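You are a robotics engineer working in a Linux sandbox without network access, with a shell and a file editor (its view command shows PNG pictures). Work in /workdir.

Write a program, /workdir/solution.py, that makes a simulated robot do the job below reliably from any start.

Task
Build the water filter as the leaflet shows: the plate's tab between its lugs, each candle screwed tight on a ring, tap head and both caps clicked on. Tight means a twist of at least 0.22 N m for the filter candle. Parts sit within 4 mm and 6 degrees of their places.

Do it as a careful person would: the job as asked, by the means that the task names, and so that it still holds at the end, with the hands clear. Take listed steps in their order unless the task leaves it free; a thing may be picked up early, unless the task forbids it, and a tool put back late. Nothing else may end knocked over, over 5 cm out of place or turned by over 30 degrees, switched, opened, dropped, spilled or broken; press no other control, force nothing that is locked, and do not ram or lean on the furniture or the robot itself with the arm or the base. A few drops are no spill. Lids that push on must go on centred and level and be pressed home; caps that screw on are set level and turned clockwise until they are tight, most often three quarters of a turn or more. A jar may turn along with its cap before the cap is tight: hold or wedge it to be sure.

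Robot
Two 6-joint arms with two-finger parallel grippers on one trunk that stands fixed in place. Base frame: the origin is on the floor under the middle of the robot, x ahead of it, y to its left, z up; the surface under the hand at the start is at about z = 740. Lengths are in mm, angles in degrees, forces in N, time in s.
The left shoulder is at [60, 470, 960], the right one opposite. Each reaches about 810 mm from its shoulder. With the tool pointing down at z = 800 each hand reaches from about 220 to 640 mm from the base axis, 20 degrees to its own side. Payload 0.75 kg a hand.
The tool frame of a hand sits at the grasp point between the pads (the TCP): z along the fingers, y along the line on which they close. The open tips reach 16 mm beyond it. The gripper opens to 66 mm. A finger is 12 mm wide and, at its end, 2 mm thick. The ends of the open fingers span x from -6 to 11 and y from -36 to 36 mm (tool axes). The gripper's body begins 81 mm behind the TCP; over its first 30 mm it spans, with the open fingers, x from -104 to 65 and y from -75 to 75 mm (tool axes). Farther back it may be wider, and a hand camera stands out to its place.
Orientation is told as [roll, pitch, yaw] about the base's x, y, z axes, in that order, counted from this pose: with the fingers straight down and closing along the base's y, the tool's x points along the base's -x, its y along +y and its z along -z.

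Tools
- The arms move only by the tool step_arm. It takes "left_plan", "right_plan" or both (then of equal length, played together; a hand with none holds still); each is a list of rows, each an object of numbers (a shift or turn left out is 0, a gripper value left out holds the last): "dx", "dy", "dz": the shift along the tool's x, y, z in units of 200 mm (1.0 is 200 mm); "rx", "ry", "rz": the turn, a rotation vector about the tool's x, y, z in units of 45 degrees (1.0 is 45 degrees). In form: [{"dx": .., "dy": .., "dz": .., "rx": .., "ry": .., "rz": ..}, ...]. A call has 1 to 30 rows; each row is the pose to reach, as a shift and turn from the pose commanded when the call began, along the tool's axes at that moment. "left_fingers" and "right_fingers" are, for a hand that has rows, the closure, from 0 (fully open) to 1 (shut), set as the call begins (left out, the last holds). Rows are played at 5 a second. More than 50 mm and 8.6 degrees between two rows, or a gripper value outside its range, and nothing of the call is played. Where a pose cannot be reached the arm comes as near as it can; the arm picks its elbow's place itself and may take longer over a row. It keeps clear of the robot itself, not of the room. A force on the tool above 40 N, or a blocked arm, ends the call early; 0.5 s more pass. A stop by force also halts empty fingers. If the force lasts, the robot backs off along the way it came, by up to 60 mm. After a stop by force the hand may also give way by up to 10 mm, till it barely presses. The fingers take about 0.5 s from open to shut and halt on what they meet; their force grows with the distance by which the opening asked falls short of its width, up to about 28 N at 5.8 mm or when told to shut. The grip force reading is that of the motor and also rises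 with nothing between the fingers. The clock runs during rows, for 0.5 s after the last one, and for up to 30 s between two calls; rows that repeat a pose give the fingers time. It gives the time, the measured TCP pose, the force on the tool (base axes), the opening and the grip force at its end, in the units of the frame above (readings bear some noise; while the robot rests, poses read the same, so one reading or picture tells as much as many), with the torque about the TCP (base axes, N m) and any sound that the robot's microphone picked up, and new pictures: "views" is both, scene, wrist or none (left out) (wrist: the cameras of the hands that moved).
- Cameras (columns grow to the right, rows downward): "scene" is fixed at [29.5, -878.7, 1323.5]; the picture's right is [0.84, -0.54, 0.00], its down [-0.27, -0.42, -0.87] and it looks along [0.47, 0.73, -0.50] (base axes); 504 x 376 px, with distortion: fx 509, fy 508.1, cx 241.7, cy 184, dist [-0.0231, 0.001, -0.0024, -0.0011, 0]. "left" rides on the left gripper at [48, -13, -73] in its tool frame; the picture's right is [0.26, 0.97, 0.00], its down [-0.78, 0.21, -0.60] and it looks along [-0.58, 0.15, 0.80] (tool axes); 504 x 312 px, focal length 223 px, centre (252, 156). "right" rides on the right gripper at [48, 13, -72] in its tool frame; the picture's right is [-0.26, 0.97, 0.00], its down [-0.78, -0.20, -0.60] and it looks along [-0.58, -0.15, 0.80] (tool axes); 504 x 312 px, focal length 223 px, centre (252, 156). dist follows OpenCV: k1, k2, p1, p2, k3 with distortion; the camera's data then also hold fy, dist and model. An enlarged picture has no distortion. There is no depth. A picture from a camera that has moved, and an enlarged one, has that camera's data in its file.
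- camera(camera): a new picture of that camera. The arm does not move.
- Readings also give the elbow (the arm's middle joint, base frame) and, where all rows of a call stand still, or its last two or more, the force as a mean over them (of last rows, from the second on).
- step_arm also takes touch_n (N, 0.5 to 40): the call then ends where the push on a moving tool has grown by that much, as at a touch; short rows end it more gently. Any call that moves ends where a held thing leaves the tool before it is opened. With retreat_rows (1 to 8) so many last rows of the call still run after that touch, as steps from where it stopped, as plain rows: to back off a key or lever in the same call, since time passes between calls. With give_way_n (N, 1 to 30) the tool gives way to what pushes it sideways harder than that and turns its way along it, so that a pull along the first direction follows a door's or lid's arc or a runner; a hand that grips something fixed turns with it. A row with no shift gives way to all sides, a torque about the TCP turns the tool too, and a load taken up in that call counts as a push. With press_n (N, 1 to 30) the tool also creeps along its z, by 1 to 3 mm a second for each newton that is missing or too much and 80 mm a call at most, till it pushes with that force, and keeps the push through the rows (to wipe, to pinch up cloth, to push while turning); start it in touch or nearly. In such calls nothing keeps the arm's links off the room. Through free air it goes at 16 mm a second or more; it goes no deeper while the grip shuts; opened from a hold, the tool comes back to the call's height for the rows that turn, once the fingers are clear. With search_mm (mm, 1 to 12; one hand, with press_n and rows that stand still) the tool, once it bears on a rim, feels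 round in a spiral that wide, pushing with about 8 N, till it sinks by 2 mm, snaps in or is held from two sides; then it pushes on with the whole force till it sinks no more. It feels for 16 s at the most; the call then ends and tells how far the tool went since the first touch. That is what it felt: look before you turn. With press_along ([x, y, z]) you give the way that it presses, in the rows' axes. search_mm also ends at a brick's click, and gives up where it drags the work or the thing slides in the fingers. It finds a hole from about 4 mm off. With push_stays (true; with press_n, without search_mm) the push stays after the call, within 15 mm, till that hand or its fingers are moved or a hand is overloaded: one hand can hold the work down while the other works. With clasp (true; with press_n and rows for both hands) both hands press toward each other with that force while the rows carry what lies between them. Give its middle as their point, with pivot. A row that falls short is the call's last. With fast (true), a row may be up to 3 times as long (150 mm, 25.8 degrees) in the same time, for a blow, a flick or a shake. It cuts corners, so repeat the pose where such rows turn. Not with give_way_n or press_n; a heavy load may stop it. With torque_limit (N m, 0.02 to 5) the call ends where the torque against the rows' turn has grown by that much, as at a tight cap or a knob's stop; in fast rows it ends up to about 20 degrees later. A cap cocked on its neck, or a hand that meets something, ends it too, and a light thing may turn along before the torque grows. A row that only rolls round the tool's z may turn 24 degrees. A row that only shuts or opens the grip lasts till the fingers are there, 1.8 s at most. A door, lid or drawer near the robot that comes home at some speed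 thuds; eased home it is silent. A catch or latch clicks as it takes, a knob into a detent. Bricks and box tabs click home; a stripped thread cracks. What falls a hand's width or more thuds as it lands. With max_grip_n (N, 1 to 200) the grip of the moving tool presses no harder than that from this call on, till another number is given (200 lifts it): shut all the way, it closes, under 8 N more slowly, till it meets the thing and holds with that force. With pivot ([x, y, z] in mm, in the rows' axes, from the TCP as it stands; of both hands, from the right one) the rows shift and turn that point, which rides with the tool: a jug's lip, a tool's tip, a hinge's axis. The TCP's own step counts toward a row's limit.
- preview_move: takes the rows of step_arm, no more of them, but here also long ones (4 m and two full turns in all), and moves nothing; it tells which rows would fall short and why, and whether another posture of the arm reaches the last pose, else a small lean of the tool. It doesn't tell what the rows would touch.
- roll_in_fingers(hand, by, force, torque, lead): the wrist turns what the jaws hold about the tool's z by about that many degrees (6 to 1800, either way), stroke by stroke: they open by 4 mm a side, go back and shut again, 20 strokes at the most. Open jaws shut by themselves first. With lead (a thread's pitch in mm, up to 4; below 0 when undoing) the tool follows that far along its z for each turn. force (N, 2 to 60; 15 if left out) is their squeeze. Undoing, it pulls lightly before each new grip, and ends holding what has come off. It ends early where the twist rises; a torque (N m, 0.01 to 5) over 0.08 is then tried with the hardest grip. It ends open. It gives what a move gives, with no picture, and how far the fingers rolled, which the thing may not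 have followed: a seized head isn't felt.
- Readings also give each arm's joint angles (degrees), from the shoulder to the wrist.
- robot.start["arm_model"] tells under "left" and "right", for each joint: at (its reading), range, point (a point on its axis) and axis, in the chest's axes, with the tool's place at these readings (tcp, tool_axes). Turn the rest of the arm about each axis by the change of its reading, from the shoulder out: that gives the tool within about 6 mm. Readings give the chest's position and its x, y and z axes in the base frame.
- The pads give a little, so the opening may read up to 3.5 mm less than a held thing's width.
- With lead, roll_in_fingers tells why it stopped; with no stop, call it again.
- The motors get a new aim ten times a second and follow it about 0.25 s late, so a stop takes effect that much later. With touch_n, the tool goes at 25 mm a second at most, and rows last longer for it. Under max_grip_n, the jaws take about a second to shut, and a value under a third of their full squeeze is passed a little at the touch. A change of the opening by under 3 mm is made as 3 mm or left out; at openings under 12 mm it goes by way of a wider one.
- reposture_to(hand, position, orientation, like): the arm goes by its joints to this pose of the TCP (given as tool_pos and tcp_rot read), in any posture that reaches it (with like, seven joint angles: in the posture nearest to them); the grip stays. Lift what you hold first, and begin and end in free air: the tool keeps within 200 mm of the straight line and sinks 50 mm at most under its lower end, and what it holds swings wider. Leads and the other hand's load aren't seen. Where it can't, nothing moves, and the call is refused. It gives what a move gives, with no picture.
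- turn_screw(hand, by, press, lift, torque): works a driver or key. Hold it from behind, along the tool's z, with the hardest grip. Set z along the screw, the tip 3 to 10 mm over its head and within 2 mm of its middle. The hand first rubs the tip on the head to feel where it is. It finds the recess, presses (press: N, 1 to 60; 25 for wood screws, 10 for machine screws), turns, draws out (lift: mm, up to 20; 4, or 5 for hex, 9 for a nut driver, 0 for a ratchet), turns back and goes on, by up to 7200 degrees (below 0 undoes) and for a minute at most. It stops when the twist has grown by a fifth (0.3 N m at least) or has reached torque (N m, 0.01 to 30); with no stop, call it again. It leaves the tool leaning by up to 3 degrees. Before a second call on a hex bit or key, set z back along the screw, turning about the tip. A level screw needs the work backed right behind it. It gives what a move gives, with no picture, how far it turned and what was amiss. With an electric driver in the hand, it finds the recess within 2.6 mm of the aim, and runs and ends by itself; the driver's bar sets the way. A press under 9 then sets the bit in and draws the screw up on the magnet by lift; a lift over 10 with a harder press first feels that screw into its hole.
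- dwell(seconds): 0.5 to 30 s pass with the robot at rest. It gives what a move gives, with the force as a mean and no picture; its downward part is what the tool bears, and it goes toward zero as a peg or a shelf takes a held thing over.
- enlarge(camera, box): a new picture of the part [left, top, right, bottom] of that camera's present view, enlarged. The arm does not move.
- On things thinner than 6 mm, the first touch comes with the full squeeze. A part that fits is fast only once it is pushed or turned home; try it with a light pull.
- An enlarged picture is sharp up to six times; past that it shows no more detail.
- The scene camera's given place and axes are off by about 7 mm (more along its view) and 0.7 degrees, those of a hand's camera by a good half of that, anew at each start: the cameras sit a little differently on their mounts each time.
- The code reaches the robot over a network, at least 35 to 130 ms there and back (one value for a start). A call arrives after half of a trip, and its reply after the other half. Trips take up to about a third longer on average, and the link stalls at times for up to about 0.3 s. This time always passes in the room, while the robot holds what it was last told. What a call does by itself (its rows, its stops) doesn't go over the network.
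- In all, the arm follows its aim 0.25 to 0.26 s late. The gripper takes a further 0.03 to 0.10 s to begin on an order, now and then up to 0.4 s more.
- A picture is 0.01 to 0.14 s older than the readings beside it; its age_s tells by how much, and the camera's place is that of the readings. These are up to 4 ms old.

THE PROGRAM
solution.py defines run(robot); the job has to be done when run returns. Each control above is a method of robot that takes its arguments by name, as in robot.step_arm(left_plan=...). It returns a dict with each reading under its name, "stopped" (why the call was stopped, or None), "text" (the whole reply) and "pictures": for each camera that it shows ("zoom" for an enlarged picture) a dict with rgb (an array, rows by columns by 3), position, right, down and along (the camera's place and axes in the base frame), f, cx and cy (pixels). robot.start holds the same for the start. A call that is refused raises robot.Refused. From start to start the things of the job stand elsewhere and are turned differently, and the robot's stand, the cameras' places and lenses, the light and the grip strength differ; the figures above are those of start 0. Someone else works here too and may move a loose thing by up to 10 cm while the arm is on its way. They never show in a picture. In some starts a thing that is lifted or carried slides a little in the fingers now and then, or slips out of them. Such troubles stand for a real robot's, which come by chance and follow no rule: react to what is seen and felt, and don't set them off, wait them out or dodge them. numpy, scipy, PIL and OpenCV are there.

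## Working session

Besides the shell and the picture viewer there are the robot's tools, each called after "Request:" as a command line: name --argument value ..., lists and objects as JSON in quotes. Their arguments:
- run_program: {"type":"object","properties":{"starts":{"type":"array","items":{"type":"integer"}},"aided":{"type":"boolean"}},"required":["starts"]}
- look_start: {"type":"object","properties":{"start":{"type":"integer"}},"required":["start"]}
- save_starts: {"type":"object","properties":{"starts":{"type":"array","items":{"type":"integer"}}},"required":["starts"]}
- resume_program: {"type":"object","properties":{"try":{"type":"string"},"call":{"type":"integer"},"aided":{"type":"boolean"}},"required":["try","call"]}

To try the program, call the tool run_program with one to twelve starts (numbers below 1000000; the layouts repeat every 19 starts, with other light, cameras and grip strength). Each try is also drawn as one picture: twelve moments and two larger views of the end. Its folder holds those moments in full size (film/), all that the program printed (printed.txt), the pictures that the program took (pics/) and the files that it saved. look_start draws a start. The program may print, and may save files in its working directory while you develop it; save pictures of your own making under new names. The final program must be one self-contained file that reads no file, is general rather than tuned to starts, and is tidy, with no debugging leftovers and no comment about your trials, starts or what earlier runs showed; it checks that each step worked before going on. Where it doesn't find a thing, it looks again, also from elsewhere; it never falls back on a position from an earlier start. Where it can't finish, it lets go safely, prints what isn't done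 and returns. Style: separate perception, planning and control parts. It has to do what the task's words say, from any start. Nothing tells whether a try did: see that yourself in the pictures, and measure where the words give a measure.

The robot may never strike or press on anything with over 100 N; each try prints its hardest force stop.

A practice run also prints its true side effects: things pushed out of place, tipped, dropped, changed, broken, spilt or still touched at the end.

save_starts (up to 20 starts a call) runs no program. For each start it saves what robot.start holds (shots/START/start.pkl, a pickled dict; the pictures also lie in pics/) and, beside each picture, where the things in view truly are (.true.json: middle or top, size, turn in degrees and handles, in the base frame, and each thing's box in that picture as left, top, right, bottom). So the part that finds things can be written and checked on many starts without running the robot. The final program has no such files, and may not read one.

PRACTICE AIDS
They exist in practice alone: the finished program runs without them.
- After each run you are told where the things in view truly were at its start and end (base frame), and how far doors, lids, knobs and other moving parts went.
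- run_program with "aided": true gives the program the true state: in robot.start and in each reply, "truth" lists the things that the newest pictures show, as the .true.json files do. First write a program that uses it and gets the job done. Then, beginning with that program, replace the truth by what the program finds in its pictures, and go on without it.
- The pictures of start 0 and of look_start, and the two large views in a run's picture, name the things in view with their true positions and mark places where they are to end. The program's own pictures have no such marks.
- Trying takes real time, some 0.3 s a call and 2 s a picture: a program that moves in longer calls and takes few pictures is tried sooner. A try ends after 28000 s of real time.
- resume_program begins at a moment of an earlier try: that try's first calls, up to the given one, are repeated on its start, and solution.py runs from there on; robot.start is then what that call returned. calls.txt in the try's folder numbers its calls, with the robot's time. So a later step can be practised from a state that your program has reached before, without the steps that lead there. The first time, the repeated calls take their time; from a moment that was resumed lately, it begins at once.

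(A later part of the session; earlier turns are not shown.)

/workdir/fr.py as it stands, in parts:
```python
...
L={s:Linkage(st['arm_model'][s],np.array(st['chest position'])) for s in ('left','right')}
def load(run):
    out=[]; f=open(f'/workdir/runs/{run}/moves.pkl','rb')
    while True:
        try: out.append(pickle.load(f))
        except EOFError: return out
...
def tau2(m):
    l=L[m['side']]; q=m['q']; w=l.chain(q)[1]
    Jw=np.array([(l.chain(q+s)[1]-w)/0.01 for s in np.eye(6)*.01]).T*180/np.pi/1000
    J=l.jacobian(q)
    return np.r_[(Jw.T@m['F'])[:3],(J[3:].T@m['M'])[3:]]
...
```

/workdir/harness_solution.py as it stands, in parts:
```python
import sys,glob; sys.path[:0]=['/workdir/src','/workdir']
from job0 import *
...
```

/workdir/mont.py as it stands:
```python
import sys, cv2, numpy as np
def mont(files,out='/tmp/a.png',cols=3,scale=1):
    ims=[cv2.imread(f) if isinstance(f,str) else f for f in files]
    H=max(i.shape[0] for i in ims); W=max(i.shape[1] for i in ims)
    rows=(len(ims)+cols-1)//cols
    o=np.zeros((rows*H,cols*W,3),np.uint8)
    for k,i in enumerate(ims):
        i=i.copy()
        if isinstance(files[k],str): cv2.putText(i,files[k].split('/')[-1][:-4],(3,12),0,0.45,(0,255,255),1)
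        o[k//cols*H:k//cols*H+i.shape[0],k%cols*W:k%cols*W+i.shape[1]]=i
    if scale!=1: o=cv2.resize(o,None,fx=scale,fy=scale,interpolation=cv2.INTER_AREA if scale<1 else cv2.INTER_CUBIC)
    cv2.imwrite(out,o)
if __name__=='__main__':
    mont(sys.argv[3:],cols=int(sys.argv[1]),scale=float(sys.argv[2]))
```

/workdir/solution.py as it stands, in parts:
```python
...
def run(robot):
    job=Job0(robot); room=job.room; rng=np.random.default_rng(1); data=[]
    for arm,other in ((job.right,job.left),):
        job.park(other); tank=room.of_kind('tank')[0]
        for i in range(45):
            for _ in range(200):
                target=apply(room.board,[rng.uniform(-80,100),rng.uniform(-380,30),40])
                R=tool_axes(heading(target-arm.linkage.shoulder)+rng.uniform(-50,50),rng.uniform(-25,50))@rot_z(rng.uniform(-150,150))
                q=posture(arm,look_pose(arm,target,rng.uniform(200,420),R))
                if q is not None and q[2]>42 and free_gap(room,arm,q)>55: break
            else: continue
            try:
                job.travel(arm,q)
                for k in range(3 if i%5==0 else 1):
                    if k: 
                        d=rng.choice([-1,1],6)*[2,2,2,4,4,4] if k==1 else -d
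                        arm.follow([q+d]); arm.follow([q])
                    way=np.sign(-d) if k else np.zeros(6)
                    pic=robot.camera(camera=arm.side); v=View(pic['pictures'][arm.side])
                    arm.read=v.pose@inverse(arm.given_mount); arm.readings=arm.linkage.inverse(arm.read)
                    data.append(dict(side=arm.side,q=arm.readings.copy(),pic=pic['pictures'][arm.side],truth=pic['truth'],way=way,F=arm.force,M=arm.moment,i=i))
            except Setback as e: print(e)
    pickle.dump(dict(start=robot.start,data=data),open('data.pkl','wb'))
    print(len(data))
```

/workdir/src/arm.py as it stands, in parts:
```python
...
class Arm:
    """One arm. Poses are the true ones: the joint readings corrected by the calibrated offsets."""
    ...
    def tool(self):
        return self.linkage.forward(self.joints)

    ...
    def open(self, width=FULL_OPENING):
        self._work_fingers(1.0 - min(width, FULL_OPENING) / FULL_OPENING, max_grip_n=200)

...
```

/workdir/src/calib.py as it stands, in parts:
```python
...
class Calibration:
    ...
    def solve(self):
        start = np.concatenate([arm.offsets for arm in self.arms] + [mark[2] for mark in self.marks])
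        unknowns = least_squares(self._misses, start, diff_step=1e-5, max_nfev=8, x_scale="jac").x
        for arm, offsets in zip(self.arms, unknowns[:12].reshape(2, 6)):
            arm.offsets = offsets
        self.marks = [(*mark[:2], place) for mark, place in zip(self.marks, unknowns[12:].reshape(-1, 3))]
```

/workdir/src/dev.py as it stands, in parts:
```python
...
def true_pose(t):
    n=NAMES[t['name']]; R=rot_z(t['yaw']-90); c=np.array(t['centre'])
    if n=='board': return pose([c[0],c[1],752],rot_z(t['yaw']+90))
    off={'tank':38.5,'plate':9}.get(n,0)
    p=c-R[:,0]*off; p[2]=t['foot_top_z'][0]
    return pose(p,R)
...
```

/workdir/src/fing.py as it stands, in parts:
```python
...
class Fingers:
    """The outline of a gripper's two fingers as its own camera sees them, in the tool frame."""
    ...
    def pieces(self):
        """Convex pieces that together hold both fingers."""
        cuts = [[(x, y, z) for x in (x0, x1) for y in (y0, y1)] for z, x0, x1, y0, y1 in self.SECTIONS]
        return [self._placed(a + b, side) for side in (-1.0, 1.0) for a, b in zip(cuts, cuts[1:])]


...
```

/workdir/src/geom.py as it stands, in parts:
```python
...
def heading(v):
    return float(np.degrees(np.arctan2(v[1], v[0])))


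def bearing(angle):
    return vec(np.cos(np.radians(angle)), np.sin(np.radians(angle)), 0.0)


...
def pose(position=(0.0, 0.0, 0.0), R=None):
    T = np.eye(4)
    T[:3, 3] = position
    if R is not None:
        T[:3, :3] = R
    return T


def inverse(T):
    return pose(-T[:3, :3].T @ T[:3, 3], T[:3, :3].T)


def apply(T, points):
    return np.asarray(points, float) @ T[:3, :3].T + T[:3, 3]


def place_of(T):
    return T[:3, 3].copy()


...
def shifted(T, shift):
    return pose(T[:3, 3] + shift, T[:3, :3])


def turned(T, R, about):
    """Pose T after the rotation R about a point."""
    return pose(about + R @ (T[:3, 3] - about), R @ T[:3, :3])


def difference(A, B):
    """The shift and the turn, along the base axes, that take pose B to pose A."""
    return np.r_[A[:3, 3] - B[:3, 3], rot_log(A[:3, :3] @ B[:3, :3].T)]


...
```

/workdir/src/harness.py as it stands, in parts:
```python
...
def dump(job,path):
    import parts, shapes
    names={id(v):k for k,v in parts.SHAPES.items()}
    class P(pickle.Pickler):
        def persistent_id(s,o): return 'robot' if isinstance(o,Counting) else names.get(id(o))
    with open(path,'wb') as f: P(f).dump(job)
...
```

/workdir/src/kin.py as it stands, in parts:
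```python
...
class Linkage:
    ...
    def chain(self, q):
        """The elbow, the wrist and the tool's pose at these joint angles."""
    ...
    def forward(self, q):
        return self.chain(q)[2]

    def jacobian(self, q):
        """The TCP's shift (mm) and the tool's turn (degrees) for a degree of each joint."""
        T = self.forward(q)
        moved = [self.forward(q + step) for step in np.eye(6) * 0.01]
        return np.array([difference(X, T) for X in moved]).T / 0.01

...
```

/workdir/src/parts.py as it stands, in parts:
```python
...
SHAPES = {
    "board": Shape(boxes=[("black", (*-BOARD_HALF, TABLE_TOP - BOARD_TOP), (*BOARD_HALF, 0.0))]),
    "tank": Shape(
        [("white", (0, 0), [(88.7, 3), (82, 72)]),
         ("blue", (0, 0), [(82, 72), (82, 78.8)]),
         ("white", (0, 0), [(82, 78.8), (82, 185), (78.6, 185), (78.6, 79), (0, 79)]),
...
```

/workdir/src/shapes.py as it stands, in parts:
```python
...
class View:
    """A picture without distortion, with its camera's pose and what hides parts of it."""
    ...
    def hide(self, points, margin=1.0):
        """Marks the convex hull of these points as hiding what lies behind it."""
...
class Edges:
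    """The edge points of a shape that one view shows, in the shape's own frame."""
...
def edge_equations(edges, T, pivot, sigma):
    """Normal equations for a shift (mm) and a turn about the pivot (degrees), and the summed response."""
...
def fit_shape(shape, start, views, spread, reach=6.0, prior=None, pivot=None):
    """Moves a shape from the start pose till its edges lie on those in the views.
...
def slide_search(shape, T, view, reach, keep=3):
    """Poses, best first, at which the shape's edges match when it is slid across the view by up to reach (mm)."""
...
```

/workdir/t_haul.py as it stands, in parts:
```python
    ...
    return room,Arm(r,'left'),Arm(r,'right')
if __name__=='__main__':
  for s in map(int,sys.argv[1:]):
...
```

Request:
run_program --starts '[13,14,5]' --aided true

```text
start 13: the program ran to its end; ended at 5 s after 2 calls; force stops 0; side effects: none; picture: runs/025_start13/film.png
truly, at the start (base frame, mm): filter tank middle [468.0, -68.0, 848.0], turned -91.0 degrees; candle plate middle [511.0, 136.0, 780.0], turned -91.0 degrees; sealing ring middle [379.0, -182.0, 762.0], turned -91.0 degrees; sealing ring middle [378.0, -252.0, 762.0], turned -91.0 degrees; sealing ring middle [377.0, -322.0, 762.0], turned -91.0 degrees; filter barrel middle [531.0, -261.0, 819.0], turned -87.0 degrees; filter lid middle [362.0, 264.0, 766.0], turned -91.0 degrees; strainer cup middle [499.0, 323.0, 773.0], turned -55.0 degrees; filter candle middle [550.0, -440.0, 803.0], turned -91.0 degrees; filter candle middle [455.0, -438.0, 803.0], turned -91.0 degrees; filter candle middle [360.0, -437.0, 803.0], turned -91.0 degrees; dust cap middle [325.0, 119.0, 760.0], turned -91.0 degrees; tap head middle [328.0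, 29.0, 766.0], turned -91.0 degrees; vent cap middle [289.0, -221.0, 761.0], turned 57.0 degrees; black work board middle [436.0, -68.0, 754.0], turned -91.0 degrees
truly, at the end (base frame, mm): filter tank middle [468.0, -68.0, 848.0], turned -91.0 degrees; candle plate middle [511.0, 136.0, 780.0], turned -91.0 degrees; sealing ring middle [379.0, -182.0, 762.0], turned -91.0 degrees; sealing ring middle [378.0, -252.0, 762.0], turned -91.0 degrees; sealing ring middle [377.0, -322.0, 762.0], turned -91.0 degrees; filter barrel middle [531.0, -261.0, 819.0], turned -87.0 degrees; filter lid middle [362.0, 264.0, 766.0], turned -91.0 degrees; strainer cup middle [499.0, 323.0, 773.0], turned -55.0 degrees; filter candle middle [550.0, -440.0, 803.0], turned -91.0 degrees; filter candle middle [455.0, -438.0, 803.0], turned -91.0 degrees; filter candle middle [360.0, -437.0, 803.0], turned -91.0 degrees; dust cap middle [325.0, 119.0, 760.0], turned -91.0 degrees; tap head middle [328.0, 29.0, 766.0], turned -91.0 degrees; vent cap middle [289.0, -221.0, 761.0], turned 57.0 degrees; black work board middle [436.0, -68.0, 754.0], turned -91.0 degrees
0

start 14: the program ran to its end; ended at 5 s after 2 calls; force stops 0; side effects: none; picture: runs/025_start14/film.png
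truly, at the start (base frame, mm): filter tank middle [464.0, -23.0, 848.0], turned -89.0 degrees; candle plate middle [501.0, 182.0, 780.0], turned -89.0 degrees; sealing ring middle [378.0, -139.0, 762.0], turned -89.0 degrees; sealing ring middle [379.0, -209.0, 762.0], turned -89.0 degrees; sealing ring middle [380.0, -279.0, 762.0], turned -89.0 degrees; filter barrel middle [507.0, -258.0, 819.0], turned 0.0 degrees; filter lid middle [369.0, 413.0, 764.0], turned -70.0 degrees; strainer cup middle [585.0, 420.0, 767.0], turned -110.0 degrees; filter candle middle [556.0, -392.0, 803.0], turned -89.0 degrees; filter candle middle [461.0, -393.0, 803.0], turned -89.0 degrees; filter candle middle [366.0, -394.0, 803.0], turned -89.0 degrees; dust cap middle [316.0, 178.0, 760.0], turned 0.0 degrees; tap head middle [321.0, 71.0, 766.0], turned -89.0 degrees; vent cap middle [324.0, -186.0, 761.0], turned 75.0 degrees; black work board middle [432.0, -23.0, 754.0], turned -89.0 degrees
truly, at the end (base frame, mm): filter tank middle [464.0, -23.0, 848.0], turned -89.0 degrees; candle plate middle [501.0, 182.0, 780.0], turned -89.0 degrees; sealing ring middle [378.0, -139.0, 762.0], turned -89.0 degrees; sealing ring middle [379.0, -209.0, 762.0], turned -89.0 degrees; sealing ring middle [380.0, -279.0, 762.0], turned -89.0 degrees; filter barrel middle [507.0, -258.0, 819.0], turned 0.0 degrees; filter lid middle [369.0, 413.0, 764.0], turned -70.0 degrees; strainer cup middle [585.0, 420.0, 767.0], turned -110.0 degrees; filter candle middle [556.0, -392.0, 803.0], turned -89.0 degrees; filter candle middle [461.0, -393.0, 803.0], turned -89.0 degrees; filter candle middle [366.0, -394.0, 803.0], turned -89.0 degrees; dust cap middle [316.0, 178.0, 760.0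], turned 0.0 degrees; tap head middle [321.0, 71.0, 766.0], turned -89.0 degrees; vent cap middle [324.0, -186.0, 761.0], turned 75.0 degrees; black work board middle [432.0, -23.0, 754.0], turned -89.0 degrees
0

start 5: the program ran to its end; ended at 4 s after 2 calls; force stops 0; side effects: none; picture: runs/025_start5/film.png
truly, at the start (base frame, mm): filter tank middle [521.0, -23.0, 848.0], turned -90.0 degrees; candle plate middle [560.0, 182.0, 780.0], turned -90.0 degrees; sealing ring middle [435.0, -139.0, 762.0], turned -90.0 degrees; sealing ring middle [436.0, -209.0, 762.0], turned -90.0 degrees; sealing ring middle [436.0, -279.0, 762.0], turned -90.0 degrees; filter barrel middle [571.0, -238.0, 819.0], turned -90.0 degrees; filter lid middle [445.0, 384.0, 766.0], turned 12.0 degrees; strainer cup middle [612.0, 336.0, 773.0], turned 158.0 degrees; filter candle middle [612.0, -393.0, 803.0], turned -90.0 degrees; filter candle middle [517.0, -393.0, 803.0], turned -90.0 degrees; filter candle middle [422.0, -394.0, 803.0], turned -90.0 degrees; dust cap middle [374.0, 161.0, 760.0], turned -90.0 degrees; tap head middle [379.0, 71.0, 766.0], turned -90.0 degrees; vent cap middle [366.0, -174.0, 761.0], turned -90.0 degrees; black work board middle [490.0, -23.0, 754.0], turned -90.0 degrees
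truly, at the end (base frame, mm): filter tank middle [521.0, -23.0, 848.0], turned -90.0 degrees; candle plate middle [560.0, 182.0, 780.0], turned -90.0 degrees; sealing ring middle [435.0, -139.0, 762.0], turned -90.0 degrees; sealing ring middle [436.0, -209.0, 762.0], turned -90.0 degrees; sealing ring middle [436.0, -279.0, 762.0], turned -90.0 degrees; filter barrel middle [571.0, -238.0, 819.0], turned -90.0 degrees; filter lid middle [445.0, 384.0, 766.0], turned 12.0 degrees; strainer cup middle [612.0, 336.0, 773.0], turned 158.0 degrees; filter candle middle [612.0, -393.0, 803.0], turned -90.0 degrees; filter candle middle [517.0, -393.0, 803.0], turned -90.0 degrees; filter candle middle [422.0, -394.0, 803.0], turned -90.0 degrees; dust cap middle [374.0, 161.0, 760.0], turned -90.0 degrees; tap head middle [379.0, 71.0, 766.0], turned -90.0 degrees; vent cap middle [366.0, -174.0, 761.0], turned -90.0 degrees; black work board middle [490.0, -23.0, 754.0], turned -90.0 degrees
0
```

```bash
cd /workdir; sed -i 's/free_gap(room,arm,q)>55/free_gap(room,arm,q)>39.9/' solution.py
```

```text
(no output)
```

Request:
run_program --starts '[13,14,5]' --aided true

```text
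start 13: the program ran to its end; ended at 272 s after 152 calls; force stops 0; side effects: none; picture: runs/026_start13/film.png
truly, at the start (base frame, mm): filter tank middle [468.0, -68.0, 848.0], turned -91.0 degrees; candle plate middle [511.0, 136.0, 780.0], turned -91.0 degrees; sealing ring middle [379.0, -182.0, 762.0], turned -91.0 degrees; sealing ring middle [378.0, -252.0, 762.0], turned -91.0 degrees; sealing ring middle [377.0, -322.0, 762.0], turned -91.0 degrees; filter barrel middle [531.0, -261.0, 819.0], turned -87.0 degrees; filter lid middle [362.0, 264.0, 766.0], turned -91.0 degrees; strainer cup middle [499.0, 323.0, 773.0], turned -55.0 degrees; filter candle middle [550.0, -440.0, 803.0], turned -91.0 degrees; filter candle middle [455.0, -438.0, 803.0], turned -91.0 degrees; filter candle middle [360.0, -437.0, 803.0], turned -91.0 degrees; dust cap middle [325.0, 119.0, 760.0], turned -91.0 degrees; tap head middle [328.0, 29.0, 766.0], turned -91.0 degrees; vent cap middle [289.0, -221.0, 761.0], turned 57.0 degrees; black work board middle [436.0, -68.0, 754.0], turned -91.0 degrees
truly, at the end (base frame, mm): filter tank middle [468.0, -68.0, 848.0], turned -91.0 degrees; candle plate middle [511.0, 136.0, 780.0], turned -91.0 degrees; sealing ring middle [379.0, -182.0, 762.0], turned -91.0 degrees; sealing ring middle [378.0, -252.0, 762.0], turned -91.0 degrees; sealing ring middle [377.0, -322.0, 762.0], turned -91.0 degrees; filter barrel middle [531.0, -261.0, 819.0], turned -87.0 degrees; filter lid middle [362.0, 264.0, 766.0], turned -91.0 degrees; strainer cup middle [499.0, 323.0, 773.0], turned -55.0 degrees; filter candle middle [550.0, -440.0, 803.0], turned -91.0 degrees; filter candle middle [455.0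, -438.0, 803.0], turned -91.0 degrees; filter candle middle [360.0, -437.0, 803.0], turned -91.0 degrees; dust cap middle [325.0, 119.0, 760.0], turned -91.0 degrees; tap head middle [328.0, 29.0, 766.0], turned -91.0 degrees; vent cap middle [289.0, -221.0, 761.0], turned 57.0 degrees; black work board middle [436.0, -68.0, 754.0], turned -91.0 degrees
63

start 14: the program ran to its end; ended at 242 s after 150 calls; force stops 0; side effects: none; picture: runs/026_start14/film.png
truly, at the start (base frame, mm): filter tank middle [464.0, -23.0, 848.0], turned -89.0 degrees; candle plate middle [501.0, 182.0, 780.0], turned -89.0 degrees; sealing ring middle [378.0, -139.0, 762.0], turned -89.0 degrees; sealing ring middle [379.0, -209.0, 762.0], turned -89.0 degrees; sealing ring middle [380.0, -279.0, 762.0], turned -89.0 degrees; filter barrel middle [507.0, -258.0, 819.0], turned 0.0 degrees; filter lid middle [369.0, 413.0, 764.0], turned -70.0 degrees; strainer cup middle [585.0, 420.0, 767.0], turned -110.0 degrees; filter candle middle [556.0, -392.0, 803.0], turned -89.0 degrees; filter candle middle [461.0, -393.0, 803.0], turned -89.0 degrees; filter candle middle [366.0, -394.0, 803.0], turned -89.0 degrees; dust cap middle [316.0, 178.0, 760.0], turned 0.0 degrees; tap head middle [321.0, 71.0, 766.0], turned -89.0 degrees; vent cap middle [324.0, -186.0, 761.0], turned 75.0 degrees; black work board middle [432.0, -23.0, 754.0], turned -89.0 degrees
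truly, at the end (base frame, mm): filter tank middle [464.0, -23.0, 848.0], turned -89.0 degrees; candle plate middle [501.0, 182.0, 780.0], turned -89.0 degrees; sealing ring middle [378.0, -139.0, 762.0], turned -89.0 degrees; sealing ring middle [379.0, -209.0, 762.0], turned -89.0 degrees; sealing ring middle [380.0, -279.0, 762.0], turned -89.0 degrees; filter barrel middle [507.0, -258.0, 819.0], turned 0.0 degrees; filter lid middle [369.0, 413.0, 764.0], turned -70.0 degrees; strainer cup middle [585.0, 420.0, 767.0], turned -110.0 degrees; filter candle middle [556.0, -392.0, 803.0], turned -89.0 degrees; filter candle middle [461.0, -393.0, 803.0], turned -89.0 degrees; filter candle middle [366.0, -394.0, 803.0], turned -89.0 degrees; dust cap middle [316.0, 178.0, 760.0], turned 0.0 degrees; tap head middle [321.0, 71.0, 766.0], turned -89.0 degrees; vent cap middle [324.0, -186.0, 761.0], turned 75.0 degrees; black work board middle [432.0, -23.0, 754.0], turned -89.0 degrees
63

start 5: the program ran to its end; ended at 254 s after 150 calls; force stops 0; side effects: none; picture: runs/026_start5/film.png
truly, at the start (base frame, mm): filter tank middle [521.0, -23.0, 848.0], turned -90.0 degrees; candle plate middle [560.0, 182.0, 780.0], turned -90.0 degrees; sealing ring middle [435.0, -139.0, 762.0], turned -90.0 degrees; sealing ring middle [436.0, -209.0, 762.0], turned -90.0 degrees; sealing ring middle [436.0, -279.0, 762.0], turned -90.0 degrees; filter barrel middle [571.0, -238.0, 819.0], turned -90.0 degrees; filter lid middle [445.0, 384.0, 766.0], turned 12.0 degrees; strainer cup middle [612.0, 336.0, 773.0], turned 158.0 degrees; filter candle middle [612.0, -393.0, 803.0], turned -90.0 degrees; filter candle middle [517.0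, -393.0, 803.0], turned -90.0 degrees; filter candle middle [422.0, -394.0, 803.0], turned -90.0 degrees; dust cap middle [374.0, 161.0, 760.0], turned -90.0 degrees; tap head middle [379.0, 71.0, 766.0], turned -90.0 degrees; vent cap middle [366.0, -174.0, 761.0], turned -90.0 degrees; black work board middle [490.0, -23.0, 754.0], turned -90.0 degrees
truly, at the end (base frame, mm): filter tank middle [521.0, -23.0, 848.0], turned -90.0 degrees; candle plate middle [560.0, 182.0, 780.0], turned -90.0 degrees; sealing ring middle [435.0, -139.0, 762.0], turned -90.0 degrees; sealing ring middle [436.0, -209.0, 762.0], turned -90.0 degrees; sealing ring middle [436.0, -279.0, 762.0], turned -90.0 degrees; filter barrel middle [579.0, -199.0, 819.0], turned -90.0 degrees; filter lid middle [445.0, 384.0, 766.0], turned 12.0 degrees; strainer cup middle [612.0, 336.0, 773.0], turned 158.0 degrees; filter candle middle [612.0, -393.0, 803.0], turned -90.0 degrees; filter candle middle [517.0, -393.0, 803.0], turned -90.0 degrees; filter candle middle [422.0, -394.0, 803.0], turned -90.0 degrees; dust cap middle [374.0, 161.0, 760.0], turned -90.0 degrees; tap head middle [379.0, 71.0, 766.0], turned -90.0 degrees; vent cap middle [366.0, -174.0, 761.0], turned -90.0 degrees; black work board middle [490.0, -23.0, 754.0], turned -90.0 degrees
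63
```

```bash
cd /workdir; cat > em.py <<'EOF'
import sys; sys.path[:0]=['/workdir/src']
from room import *; from dev import *
def fit_camera(view, things, reach, spread):
    M=np.eye(4); sigma=reach/2; K=np.diag(1/np.array(spread,float)**2); eye=view.eye.copy(); P0=view.pose.copy()
    while True:
        es=[]
        for s,T in things:
            view.blockers=[(a,b) for a,b in things if b is not T and a is not SHAPES['board']]
            es.append(Edges(s,T,view,80))
        for _ in range(3):
            terms=[edge_equations(e,T,view.eye,max(sigma,.8)) for e,(s,T) in zip(es,things)]
            H=sum(t[0] for t in terms)*.2+K; drift=-difference(view.pose,P0)
            st=np.linalg.solve(H,sum(t[1] for t in terms)*.2-K@drift)
            view.pose=shifted(turned(view.pose,rot(-st[3:]),view.eye),-st[:3])
        if sigma<=.8: break
        sigma*=.62
    n=sum(len(e.points) for e in es)
    return H,sum(t[2] for t in terms)/max(n,1),n
class R: pass
if __name__=='__main__':
  from scipy.optimize import least_squares
  for s in sys.argv[1:]:
    D=pickle.load(open(f'runs/026_start{s}/data.pkl','rb')); r=R(); r.start=D['start']; arm=Arm(r,'right'); out=[]
    for rounds in range(2):
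      good=[]
      for d in D['data']:
        things=[(SHAPES[NAMES[t['name']]],true_pose(t)) for t in d['truth'] if t['name'] in NAMES and t['tilt']==0]
        best=None
        for k in range(1 if rounds else 1):
            v=View(d['pic']); tool=arm.linkage.forward(d['q']+arm.offsets); v.pose=tool@arm.mount
            for piece in Fingers(66).pieces(): v.hide(apply(tool,piece),.8)
            if not rounds:
                tank=[x for x in things if x[0] is SHAPES['tank']]
                if not tank or len(good)>14: continue
                f=max([fit_shape(tank[0][0],T,[v],[30,30,30,5,5,8],prior=tank[0][1]) for T in slide_search(*tank[0],v,40)],key=lambda f:f.score)
                if f.score<.45 or f.share<.5: continue
                v.pose=tank[0][1]@inverse(f.pose)@v.pose
            H,sc,n=fit_camera(v,things,6 if rounds else 4,[8,8,8,2,2,2]); best=(v.pose,H,sc,n)
        if best and best[2]>.35: good.append(dict(d,cam=best[0],H=best[1],score=best[2],n=best[3],pic=None))
      def miss(x): return np.concatenate([np.linalg.cholesky(np.linalg.inv(np.linalg.inv(g['H'])+np.diag([1,1,1,.1,.1,.1]))).T@difference(arm.linkage.forward(g['q']+x)@arm.mount,g['cam']) for g in good])
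      arm.offsets=least_squares(miss,arm.offsets,loss='soft_l1').x; print(s,len(good),arm.offsets,np.mean([g['score'] for g in good]))
    pickle.dump(dict(good=good,mount=arm.mount,given=arm.given_mount,linkage=arm.linkage,offsets=arm.offsets),open(f'/tmp/em{s}.pkl','wb'))
EOF
(python3 em.py 13 14 & python3 em.py 5; wait)
```

```text
5 15 [-1.2  1.3 -1.6  1.3  3.3 -6.3] 0.547955668371329
5 63 [-1.2  1.4 -1.8  1.3  3.2 -6.4] 0.5780886785845575
13 15 [ 0.4 -0.6  0.9 -0.  -2.   1.6] 0.5601347659507153
13 63 [ 0.4 -0.7  1.2 -0.1 -2.1  1.5] 0.600768256887259
14 15 [-0.6  0.2 -0.3  0.6  0.8  0.5] 0.5401987253392252
14 63 [-0.5  0.2 -0.3  0.7  0.8  0.5] 0.5661103696638277
```

```bash
cd /workdir; cat > em2.py <<'EOF'
import sys; sys.path[:0]=['/workdir/src']
from room import *; from dev import *
from scipy.optimize import least_squares
np.set_printoptions(precision=2)
def feats(L,q):
    e,w,T=L.chain(q); u=bearing(heading(w-L.shoulder)); s=L.shoulder
    Jq=L.jacobian(q)
    return (e-s)@u/1000,(w-e)@u/1000,(place_of(T)-w)@u/1000,T,w,Jq
def gravity(L,q,c):
    """torque on each joint of a unit weight at point c (tool frame), m"""
    T=L.forward(q); p=apply(T,c); J=L.jacobian(q)
    return np.array([-(J[2,k]+np.cross(np.radians(J[3:,k]),p-place_of(T))[2]) for k in range(6)])*57.3/1000
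for s in sys.argv[1:]:
    D=pickle.load(open(f'/tmp/em{s}.pkl','rb')); G=D['good']; L=D['linkage']
    W=[np.linalg.cholesky(np.linalg.inv(np.linalg.inv(g['H'])+np.diag([.3,.3,.3,.08,.08,.08])**2)).T for g in G]
    F=[feats(L,g['q']) for g in G]; GR=[gravity(L,g['q'],vec(0,0,-100)) for g in G]; GX=[gravity(L,g['q'],vec(-100,0,-100))-gravity(L,g['q'],vec(0,0,-100)) for g in G]
    def model(x,i):
        g=G[i]; a,b,c=F[i][:3]
        q=g['q']+x[:6]+x[12:18]*g['way']
        q=q+[0,x[18]*(7.4*a+7.6*(a+b)+3.3*(a+b+c)),x[19]*(7.6*b+3.3*(b+c)),x[20]*GR[i][3]*10+x[22]*GX[i][3]*10,x[21]*GR[i][4]*10+x[23]*GX[i][4]*10,0]+x[24:30]*(g['q']-[30,10,90,0,80,0])/100
        return pose(x[30:33],rot(x[33:36]))@L.forward(q)@pose(x[6:9],rot(x[9:12]))@D['mount']
    sets={'off':range(6),'mount':range(6,12),'back':range(12,18),'sag':range(18,24),'gain':range(24,30),'base':range(30,36)}
    print('start',s,'mount corr',difference(D['mount'],D['given']))
    for use in (['off'],['off','mount'],['off','mount','sag'],['off','mount','back'],['off','mount','gain'],['off','mount','base'],['off','mount','sag','back'],list(sets)):
        idx=[k for u in use for k in sets[u]]
        def full(y): x=np.zeros(36); x[idx]=y; return x
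        def miss(y): x=full(y); return np.r_[np.concatenate([W[i]@difference(model(x,i),G[i]['cam']) for i in range(len(G))]),y/5]
        r=least_squares(miss,full(np.zeros(len(idx)))[idx]+np.r_[D['offsets'],np.zeros(len(idx)-6)],loss='soft_l1',f_scale=2,max_nfev=12); x=full(r.x)
        tcp=np.array([difference(model(x,i)@inverse(D['mount']),G[i]['cam']@inverse(D['mount'])) for i in range(len(G))])
        print('+'.join(use),'cost %.0f'%r.cost,'mad',np.median(np.abs(tcp),0)*1.48, *[f'\n      {u} {x[list(sets[u])]}' for u in (use[-1:] if len(use)<5 else use)])
EOF
(python3 em2.py 13 > /tmp/o1 & python3 em2.py 5 > /tmp/o2; wait); cat /tmp/o1 /tmp/o2
```

```text
start 13 mount corr [ 3.54  1.2  -2.89  0.05  0.01 -0.07]
off cost 611 mad [1.5  1.3  1.36 0.36 0.38 0.12] 
      off [ 0.24 -0.71  1.1   0.01 -2.07  1.36]
off+mount cost 481 mad [1.67 1.15 1.13 0.17 0.38 0.12] 
      mount [ 0.67  0.03 -1.28 -0.05 -0.32  0.69]
off+mount+sag cost 357 mad [1.36 1.07 0.58 0.19 0.34 0.1 ] 
      sag [ 0.09 -0.05 -0.25 -0.15  0.06 -0.01]
off+mount+back cost 481 mad [1.67 1.15 1.13 0.17 0.38 0.12] 
      back [ 0.   -0.   -0.   -0.01 -0.01 -0.01]
off+mount+gain cost 312 mad [1.02 1.   0.57 0.19 0.34 0.14] 
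      gain [ 0.62  1.05  0.02  0.08 -0.23  0.03]
off+mount+base cost 100 mad [0.3  0.45 0.62 0.1  0.09 0.07] 
      base [ 0.2  -0.66  0.03 -0.03 -0.53  0.43]
off+mount+sag+back cost 356 mad [1.36 1.08 0.58 0.19 0.34 0.1 ] 
      back [ 0.   -0.   -0.   -0.   -0.01 -0.01]
off+mount+back+sag+gain+base cost 89 mad [0.29 0.5  0.56 0.09 0.09 0.06] 
      off [-0.02  0.24  0.3   0.08 -1.96  0.55] 
      mount [ 0.31 -0.45 -0.77 -0.08 -0.22  0.55] 
      back [ 0.   -0.01 -0.   -0.01 -0.01 -0.01] 
      sag [ 0.03 -0.05 -0.17 -0.19 -0.04 -0.04] 
      gain [-0.1  -0.22  0.05  0.14 -0.07 -0.02] 
      base [ 0.23 -1.78 -1.54 -0.12 -0.32 -0.02]
start 5 mount corr [ 0.54 -2.83 -2.8  -0.25  0.15  0.35]
off cost 1181 mad [3.   2.27 2.49 0.53 0.54 0.21] 
      off [-1.05  1.26 -1.64  1.22  3.16 -6.16]
off+mount cost 797 mad [1.59 1.8  1.75 0.2  0.26 0.14] 
      mount [-0.94 -1.09  1.12 -0.24  0.63 -3.07]
off+mount+sag cost 606 mad [1.39 2.16 1.24 0.25 0.26 0.15] 
      sag [-0.12 -0.13 -0.56 -0.18 -0.23 -0.15]
off+mount+back cost 793 mad [1.59 1.8  1.7  0.18 0.26 0.14] 
      back [-0.01 -0.03 -0.02 -0.04 -0.03 -0.02]
off+mount+gain cost 512 mad [1.6  1.48 1.02 0.28 0.33 0.17] 
      gain [-0.98 -1.09  0.01  0.47 -0.31 -0.15]
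off+mount+base cost 110 mad [0.43 0.66 0.59 0.12 0.14 0.1 ] 
      base [ 0.34  1.15  1.31  0.34 -0.49  2.08]
off+mount+sag+back cost 604 mad [1.41 2.15 1.23 0.26 0.26 0.15] 
      back [-0.01 -0.03 -0.02 -0.03 -0.03 -0.01]
off+mount+back+sag+gain+base cost 103 mad [0.41 0.6  0.53 0.1  0.11 0.1 ] 
      off [-2.34  0.35 -0.02  1.15  2.8  -2.74] 
      mount [ 0.12  0.52 -0.24 -0.19  0.62 -2.74] 
      back [-0.01 -0.03 -0.02 -0.03 -0.03 -0.01] 
      sag [ 0.03 -0.05 -0.09 -0.05 -0.03 -0.04] 
      gain [ 0.04 -0.16 -0.03 -0.04 -0.05  0.  ] 
      base [ 0.33  1.08  0.8   0.32 -0.43  1.98]
```

```bash
cd /workdir; cat > em3.py <<'EOF'
import sys; sys.path[:0]=['/workdir/src']
from room import *; from dev import *
from scipy.optimize import least_squares
import copy
np.set_printoptions(precision=2)
for s in sys.argv[1:]:
    D=pickle.load(open(f'/tmp/em{s}.pkl','rb')); G=D['good']; L=D['linkage']
    W=[np.linalg.cholesky(np.linalg.inv(np.linalg.inv(g['H'])+np.diag([.3,.3,.3,.08,.08,.08])**2)).T for g in G]
    def model(x,i):
        M=copy.copy(L); M.upper+=x[17]; M.fore+=x[18]; M.hand+=x[19]
        return shifted(turned(M.forward(G[i]['q']+x[:6]),rot([x[15],x[16],0]),L.shoulder),x[12:15])@D['mount']@pose(x[6:9],rot(x[9:12]))
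    sets={'off':range(6),'mshift':range(6,9),'mturn':range(9,12),'shift':range(12,15),'tilt':range(15,17),'len':range(17,20)}
    sd=np.r_[[3]*6,[2]*3,[.4]*3,[15]*3,[1]*2,[3]*3]
    print('start',s)
    for use in (['off','shift'],['off','tilt'],['off','len'],['off','shift','tilt'],['off','shift','tilt','mturn'],['off','shift','tilt','mturn','mshift'],list(sets)):
        idx=[k for u in use for k in sets[u]]
        def full(y): x=np.zeros(20); x[idx]=y; return x
        def miss(y): x=full(y); return np.r_[np.concatenate([W[i]@difference(model(x,i),G[i]['cam']) for i in range(len(G))]),y/sd[idx]]
        r=least_squares(miss,np.r_[D['offsets'],np.zeros(len(idx)-6)],loss='soft_l1',f_scale=2,max_nfev=12); x=full(r.x)
        tcp=np.array([difference(model(x,i)@inverse(D['mount']),G[i]['cam']@inverse(D['mount'])) for i in range(len(G))])
        print('cost %.0f'%r.cost,'mad',np.median(np.abs(tcp),0)*1.48, *[f'{u} {x[list(sets[u])]}' for u in use])
EOF
(python3 em3.py 13 14 > /tmp/o1 & python3 em3.py 5 > /tmp/o2; wait); cat /tmp/o1 /tmp/o2
```

```text
start 13
cost 285 mad [0.83 0.83 0.69 0.26 0.39 0.1 ] off [-0.15  0.08  0.33  0.04 -2.06  0.97] shift [-4.91  0.76  1.18]
cost 533 mad [1.12 1.52 1.3  0.2  0.24 0.12] off [ 0.26 -0.26  1.18  0.09 -2.14  1.4 ] tilt [ 0.02 -0.57]
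cost 457 mad [1.68 1.19 0.8  0.3  0.49 0.12] off [ 0.2   0.    0.47  0.05 -2.08  1.3 ] len [-1.48 -2.87 -2.31]
cost 170 mad [0.59 0.57 0.55 0.18 0.19 0.09] off [-0.03  0.67  0.27  0.1  -2.09  1.13] shift [-5.13 -0.16  0.48] tilt [ 0.08 -0.66]
cost 109 mad [0.38 0.58 0.61 0.09 0.09 0.07] off [-0.04  0.58  0.25  0.08 -2.02  0.42] shift [-5.2   0.22  0.51] tilt [-0.   -0.55] mturn [-0.14 -0.3   0.63]
cost 101 mad [0.3  0.45 0.62 0.1  0.08 0.07] off [-0.02  0.57  0.25  0.08 -2.02  1.07] shift [-5.08  0.19  0.76] tilt [-0.02 -0.53] mturn [-0.19  0.09  0.12] mshift [-0.66 -0.39 -0.02]
cost 101 mad [0.3  0.37 0.63 0.1  0.08 0.07] off [-0.02  0.56  0.26  0.09 -2.02  1.07] mshift [-0.64 -0.3  -0.08] mturn [-0.19  0.09  0.12] shift [-5.18  0.13  0.68] tilt [-0.02 -0.53] len [0.25 0.08 0.25]
start 14
cost 391 mad [1.04 0.58 1.61 0.22 0.39 0.13] off [ 0.22 -0.24 -0.16  0.53  1.05  1.31] shift [ 4.12 -2.52 -2.09]
cost 432 mad [1.17 1.33 1.   0.12 0.21 0.15] off [-0.4  -0.08 -0.48  0.33  1.    0.7 ] tilt [0.2  0.61]
cost 616 mad [1.76 1.55 1.84 0.27 0.4  0.2 ] off [-0.38 -0.04 -0.16  0.54  0.84  0.75] len [0.6  0.49 1.27]
cost 190 mad [0.61 0.56 0.86 0.09 0.2  0.11] off [ 0.07 -0.54 -0.03  0.36  1.03  1.12] shift [ 4.29 -1.45 -1.16] tilt [0.18 0.54]
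cost 148 mad [0.58 0.41 0.71 0.11 0.17 0.1 ] off [ 0.02 -0.56 -0.1   0.38  1.07  0.47] shift [ 3.81 -1.05 -1.2 ] tilt [0.16 0.62] mturn [-0.07 -0.39  0.43]
cost 134 mad [0.41 0.41 0.66 0.1  0.17 0.1 ] off [ 0.01 -0.54 -0.11  0.39  1.07  1.01] shift [ 3.48 -1.09 -1.43] tilt [0.18 0.58] mturn [ 0.01 -0.06 -0.  ] mshift [-0.5   0.52  0.19]
cost 129 mad [0.43 0.35 0.58 0.09 0.16 0.1 ] off [ 0.   -0.5  -0.18  0.39  1.07  1.01] mshift [-0.53  0.45  0.11] mturn [ 0.01 -0.06 -0.  ] shift [ 3.93 -0.73 -1.8 ] tilt [0.16 0.61] len [-0.24 -0.8  -0.41]
start 5
cost 551 mad [0.66 1.03 0.77 0.49 0.31 0.2 ] off [-0.33  0.18 -0.32  1.25  3.02 -5.51] shift [ 9.1  -1.93 -0.29]
cost 1126 mad [2.3  2.62 1.92 0.46 0.47 0.19] off [-1.07  1.42 -1.66  1.11  3.13 -6.22] tilt [0.33 0.06]
cost 992 mad [2.63 2.33 1.23 0.54 0.53 0.23] off [-1.07  0.38 -0.72  1.25  3.11 -6.19] len [1.84 3.91 2.09]
cost 528 mad [0.52 0.74 0.59 0.48 0.25 0.19] off [-0.37  0.24 -0.35  1.21  3.01 -5.58] shift [ 8.93 -1.84 -0.14] tilt [0.16 0.09]
cost 141 mad [0.46 0.81 0.62 0.16 0.15 0.1 ] off [-0.35  0.55 -0.17  1.14  2.75 -5.16] shift [ 9.4  -2.03 -0.06] tilt [ 0.32 -0.41] mturn [ 0.52  0.25 -0.24]
cost 113 mad [0.43 0.66 0.59 0.11 0.14 0.1 ] off [-0.34  0.59 -0.19  1.15  2.77 -5.4 ] shift [ 9.19 -2.14 -0.89] tilt [ 0.35 -0.49] mturn [ 0.62  0.08 -0.04] mshift [ 0.35  0.89 -0.04]
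cost 112 mad [0.41 0.63 0.58 0.12 0.14 0.1 ] off [-0.33  0.57 -0.17  1.16  2.76 -5.39] mshift [0.35 0.65 0.35] mturn [ 0.62  0.08 -0.04] shift [ 9.05 -2.33 -0.98] tilt [ 0.34 -0.49] len [ 0.34  0.16 -0.23]
```

```bash
cd /workdir
cat fr.py; python3 - <<'EOF'
import sys; sys.path[:0]=['/workdir/src','/workdir']
from fr import *
import numpy as np
np.set_printoptions(precision=2,suppress=True,linewidth=200)
EOF
```

```text
import sys; sys.path[:0]=['/workdir/src']
from dev import *; from kin import *
st=pickle.load(open('/workdir/shots/13/start.pkl','rb'))
L={s:Linkage(st['arm_model'][s],np.array(st['chest position'])) for s in ('left','right')}
def load(run):
    out=[]; f=open(f'/workdir/runs/{run}/moves.pkl','rb')
    while True:
        try: out.append(pickle.load(f))
        except EOFError: return out
def tau(m):
    J=L[m['side']].jacobian(m['q']); J=J.copy(); J[:3]*=180/np.pi/1000
    return J.T@np.r_[m['F'],m['M']]
if __name__=='__main__':
    np.set_printoptions(precision=2,suppress=True,linewidth=220)
    M=load(sys.argv[1])
    for m in M:
        print(m['n'],m['side'][0],m['held'],'q',m['q'].round(0),'dq',(m['q']-m['before']).round(1),'lag',m['cmd']-m['q'],'tau',-tau(m),'F',m['F'],'STOP' if m['stopped'] else '')
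def tau2(m):
    l=L[m['side']]; q=m['q']; w=l.chain(q)[1]
    Jw=np.array([(l.chain(q+s)[1]-w)/0.01 for s in np.eye(6)*.01]).T*180/np.pi/1000
    J=l.jacobian(q)
    return np.r_[(Jw.T@m['F'])[:3],(J[3:].T@m['M'])[3:]]
if __name__=='__main__' and len(sys.argv)>2:
    print()
    for m in M:
        print(m['n'],m['side'][0],m['held'],'q',m['q'][1:3].round(0),'dq',np.sign((m['q']-m['before']).round(1)).astype(int),'lag',m['cmd']-m['q'],'tau',-tau2(m))
```

```bash
cd /workdir; python3 - <<'EOF'
import sys; sys.path[:0]=['/workdir/src','/workdir']
from fr import *
np.set_printoptions(precision=2,suppress=True,linewidth=200)
M=[m for m in load('024_start13') if m['side']=='right' and m['known'] and not m['stopped'] and m['held']!='tank']
print(len(M))
for j in range(6):
    X=[];y=[]
    for m in M:
        e,w,T=L['right'].chain(m['q']); s=L['right'].shoulder; u=bearing(heading(w-s))
        X.append([-tau2(m)[j],(e-s)@u/1000,(w-e)@u/1000,(T[:3,3]-w)@u/1000,1]); y.append((m['cmd']-m['q'])[j])
    X=np.array(X);y=np.array(y); c=np.linalg.lstsq(X,y,rcond=None)[0]
    print(j,c,'K',1/c[0],'res',np.std(X@c-y),'std',np.std(y),'tau range',X[:,0].min(),X[:,0].max())
for m in M:
    if 128<m['n']<142: print(m['n'],'dq',(m['q']-m['before']),'lag',m['cmd']-m['q'],'tau',-tau2(m),'F',m['F'])
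EOF
```

```text
428
0 [ 0.26 -0.07 -0.96  0.21  0.28] K 3.9112040655858853 res 0.15254015710945804 std 0.1802386962460784 tau range -1.3027757453823234 1.0736072394982985
1 [ 0.31 -1.79 -0.67  0.14 -0.53] K 3.2628076108928834 res 0.3802118888455064 std 1.0046933052187665 tau range -5.313015726046262 13.1079354776751
2 [ 0.18 -0.81 -2.42  0.15  0.38] K 5.498097255734457 res 0.28114690327183095 std 0.5557232641408106 tau range -4.186595241991426 9.773709872904908
3 [ 0.7  -0.1   1.76 -0.29 -0.47] K 1.437356730697221 res 0.1760517811791606 std 0.20211651587679158 tau range -0.46819195331191593 0.6367980219121909
4 [ 0.78  0.73  2.22  0.05 -0.73] K 1.2872542834884506 res 0.26214227169329907 std 0.36710768620965173 tau range -0.7063014560042865 0.6298393039766619
5 [ 1.46 -0.01 -2.52 -0.    0.7 ] K 0.6827912499342763 res 0.2763173212295544 std 0.29266423626111393 tau range -0.18192702416382336 0.11709255690020509
129 dq [-0.04  0.46  0.1   0.01 -0.37  0.06] lag [ 0.11  0.61  0.3  -0.22 -0.81  0.49] tau [-0.47  7.1   4.75 -0.09 -0.52  0.05] F [ 0.6  1.1 18.3]
130 dq [-0.   -0.02  0.07 -0.04 -0.15  0.03] lag [ 0.07  0.77  0.34 -0.21 -0.91  0.52] tau [-0.4   8.57  5.44 -0.13 -0.63  0.02] F [-0.6  1.2 21.7]
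131 dq [-0.   -0.02  0.07 -0.04 -0.15  0.03] lag [ 0.07  0.94  0.38 -0.2  -1.02  0.56] tau [-0.22  9.95  6.08 -0.1  -0.64  0.04] F [-1.8  1.  24.9]
132 dq [ 0.02 -0.01  0.04 -0.04 -0.12  0.04] lag [ 0.06  1.11  0.44 -0.19 -1.15  0.58] tau [-0.45  9.96  6.05 -0.13 -0.67  0.02] F [-1.8  1.6 24.9]
133 dq [ 0.04 -0.1   0.12 -0.06 -0.19  0.17] lag [ 0.04  1.36  0.42 -0.17 -1.21  0.47] tau [-0.54 11.03  7.62 -0.17 -0.57  0.06] F [ 1.8  1.  28.8]
134 dq [ 0.01 -0.01  0.06 -0.03 -0.12  0.13] lag [ 0.06  1.53  0.46 -0.17 -1.34  0.4 ] tau [-0.47 11.94  7.94 -0.22 -0.6   0.  ] F [ 0.6  1.1 30.8]
135 dq [ 0.01  0.02  0.17 -0.05 -0.28  0.07] lag [-0.16  1.66  0.39 -0.14 -1.31  0.39] tau [-1.18 12.27  8.25 -0.24 -0.59 -0.02] F [ 1.4  2.8 31.8]
136 dq [-0.04 -0.06  0.2   0.03 -0.35  0.07] lag [-0.11  1.88  0.29  0.04 -1.2   0.39] tau [-1.3  12.29  7.95 -0.08 -0.61  0.1 ] F [ 0.2  3.4 31.5]
137 dq [-0.02  0.03 -0.01  0.   -0.01  0.08] lag [ 0.09  2.    0.39 -0.24 -1.44  0.36] tau [-0.78 13.11  6.7  -0.22 -0.5  -0.03] F [-7.5  3.8 31.3]
139 dq [ 0.18 -0.03 -0.03  0.    0.44  0.14] lag [-0.18 -0.85 -0.64 -0.09 -0.35 -0.15] tau [ 0.04 -0.7  -3.08  0.14  0.11  0.03] F [-10.9   2.4  -5.2]
141 dq [ 1.49 -4.68 -6.04  0.94 10.64 -0.53] lag [ 0.23 -1.86 -0.98  0.2   0.31 -0.43] tau [ 0.25 -3.1  -2.36  0.09  0.33 -0.  ] F [-0.7 -0.5 -8.2]
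```

```bash
cd /workdir; python3 - <<'EOF'
import cv2,glob
from mont import mont
fs=[glob.glob(f'shots/{s}/pics/*{c}.png')[0] for s,c in [(0,'right'),(1,'left'),(2,'left'),(3,'right'),(4,'left'),(6,'right'),(7,'left'),(8,'right'),(9,'left'),(10,'left'),(11,'right'),(12,'left'),(15,'left'),(16,'right'),(17,'left'),(18,'right')]]
mont([cv2.imread(f) for f in fs],cols=4,scale=0.62)
EOF
```

```text
(no output)
```

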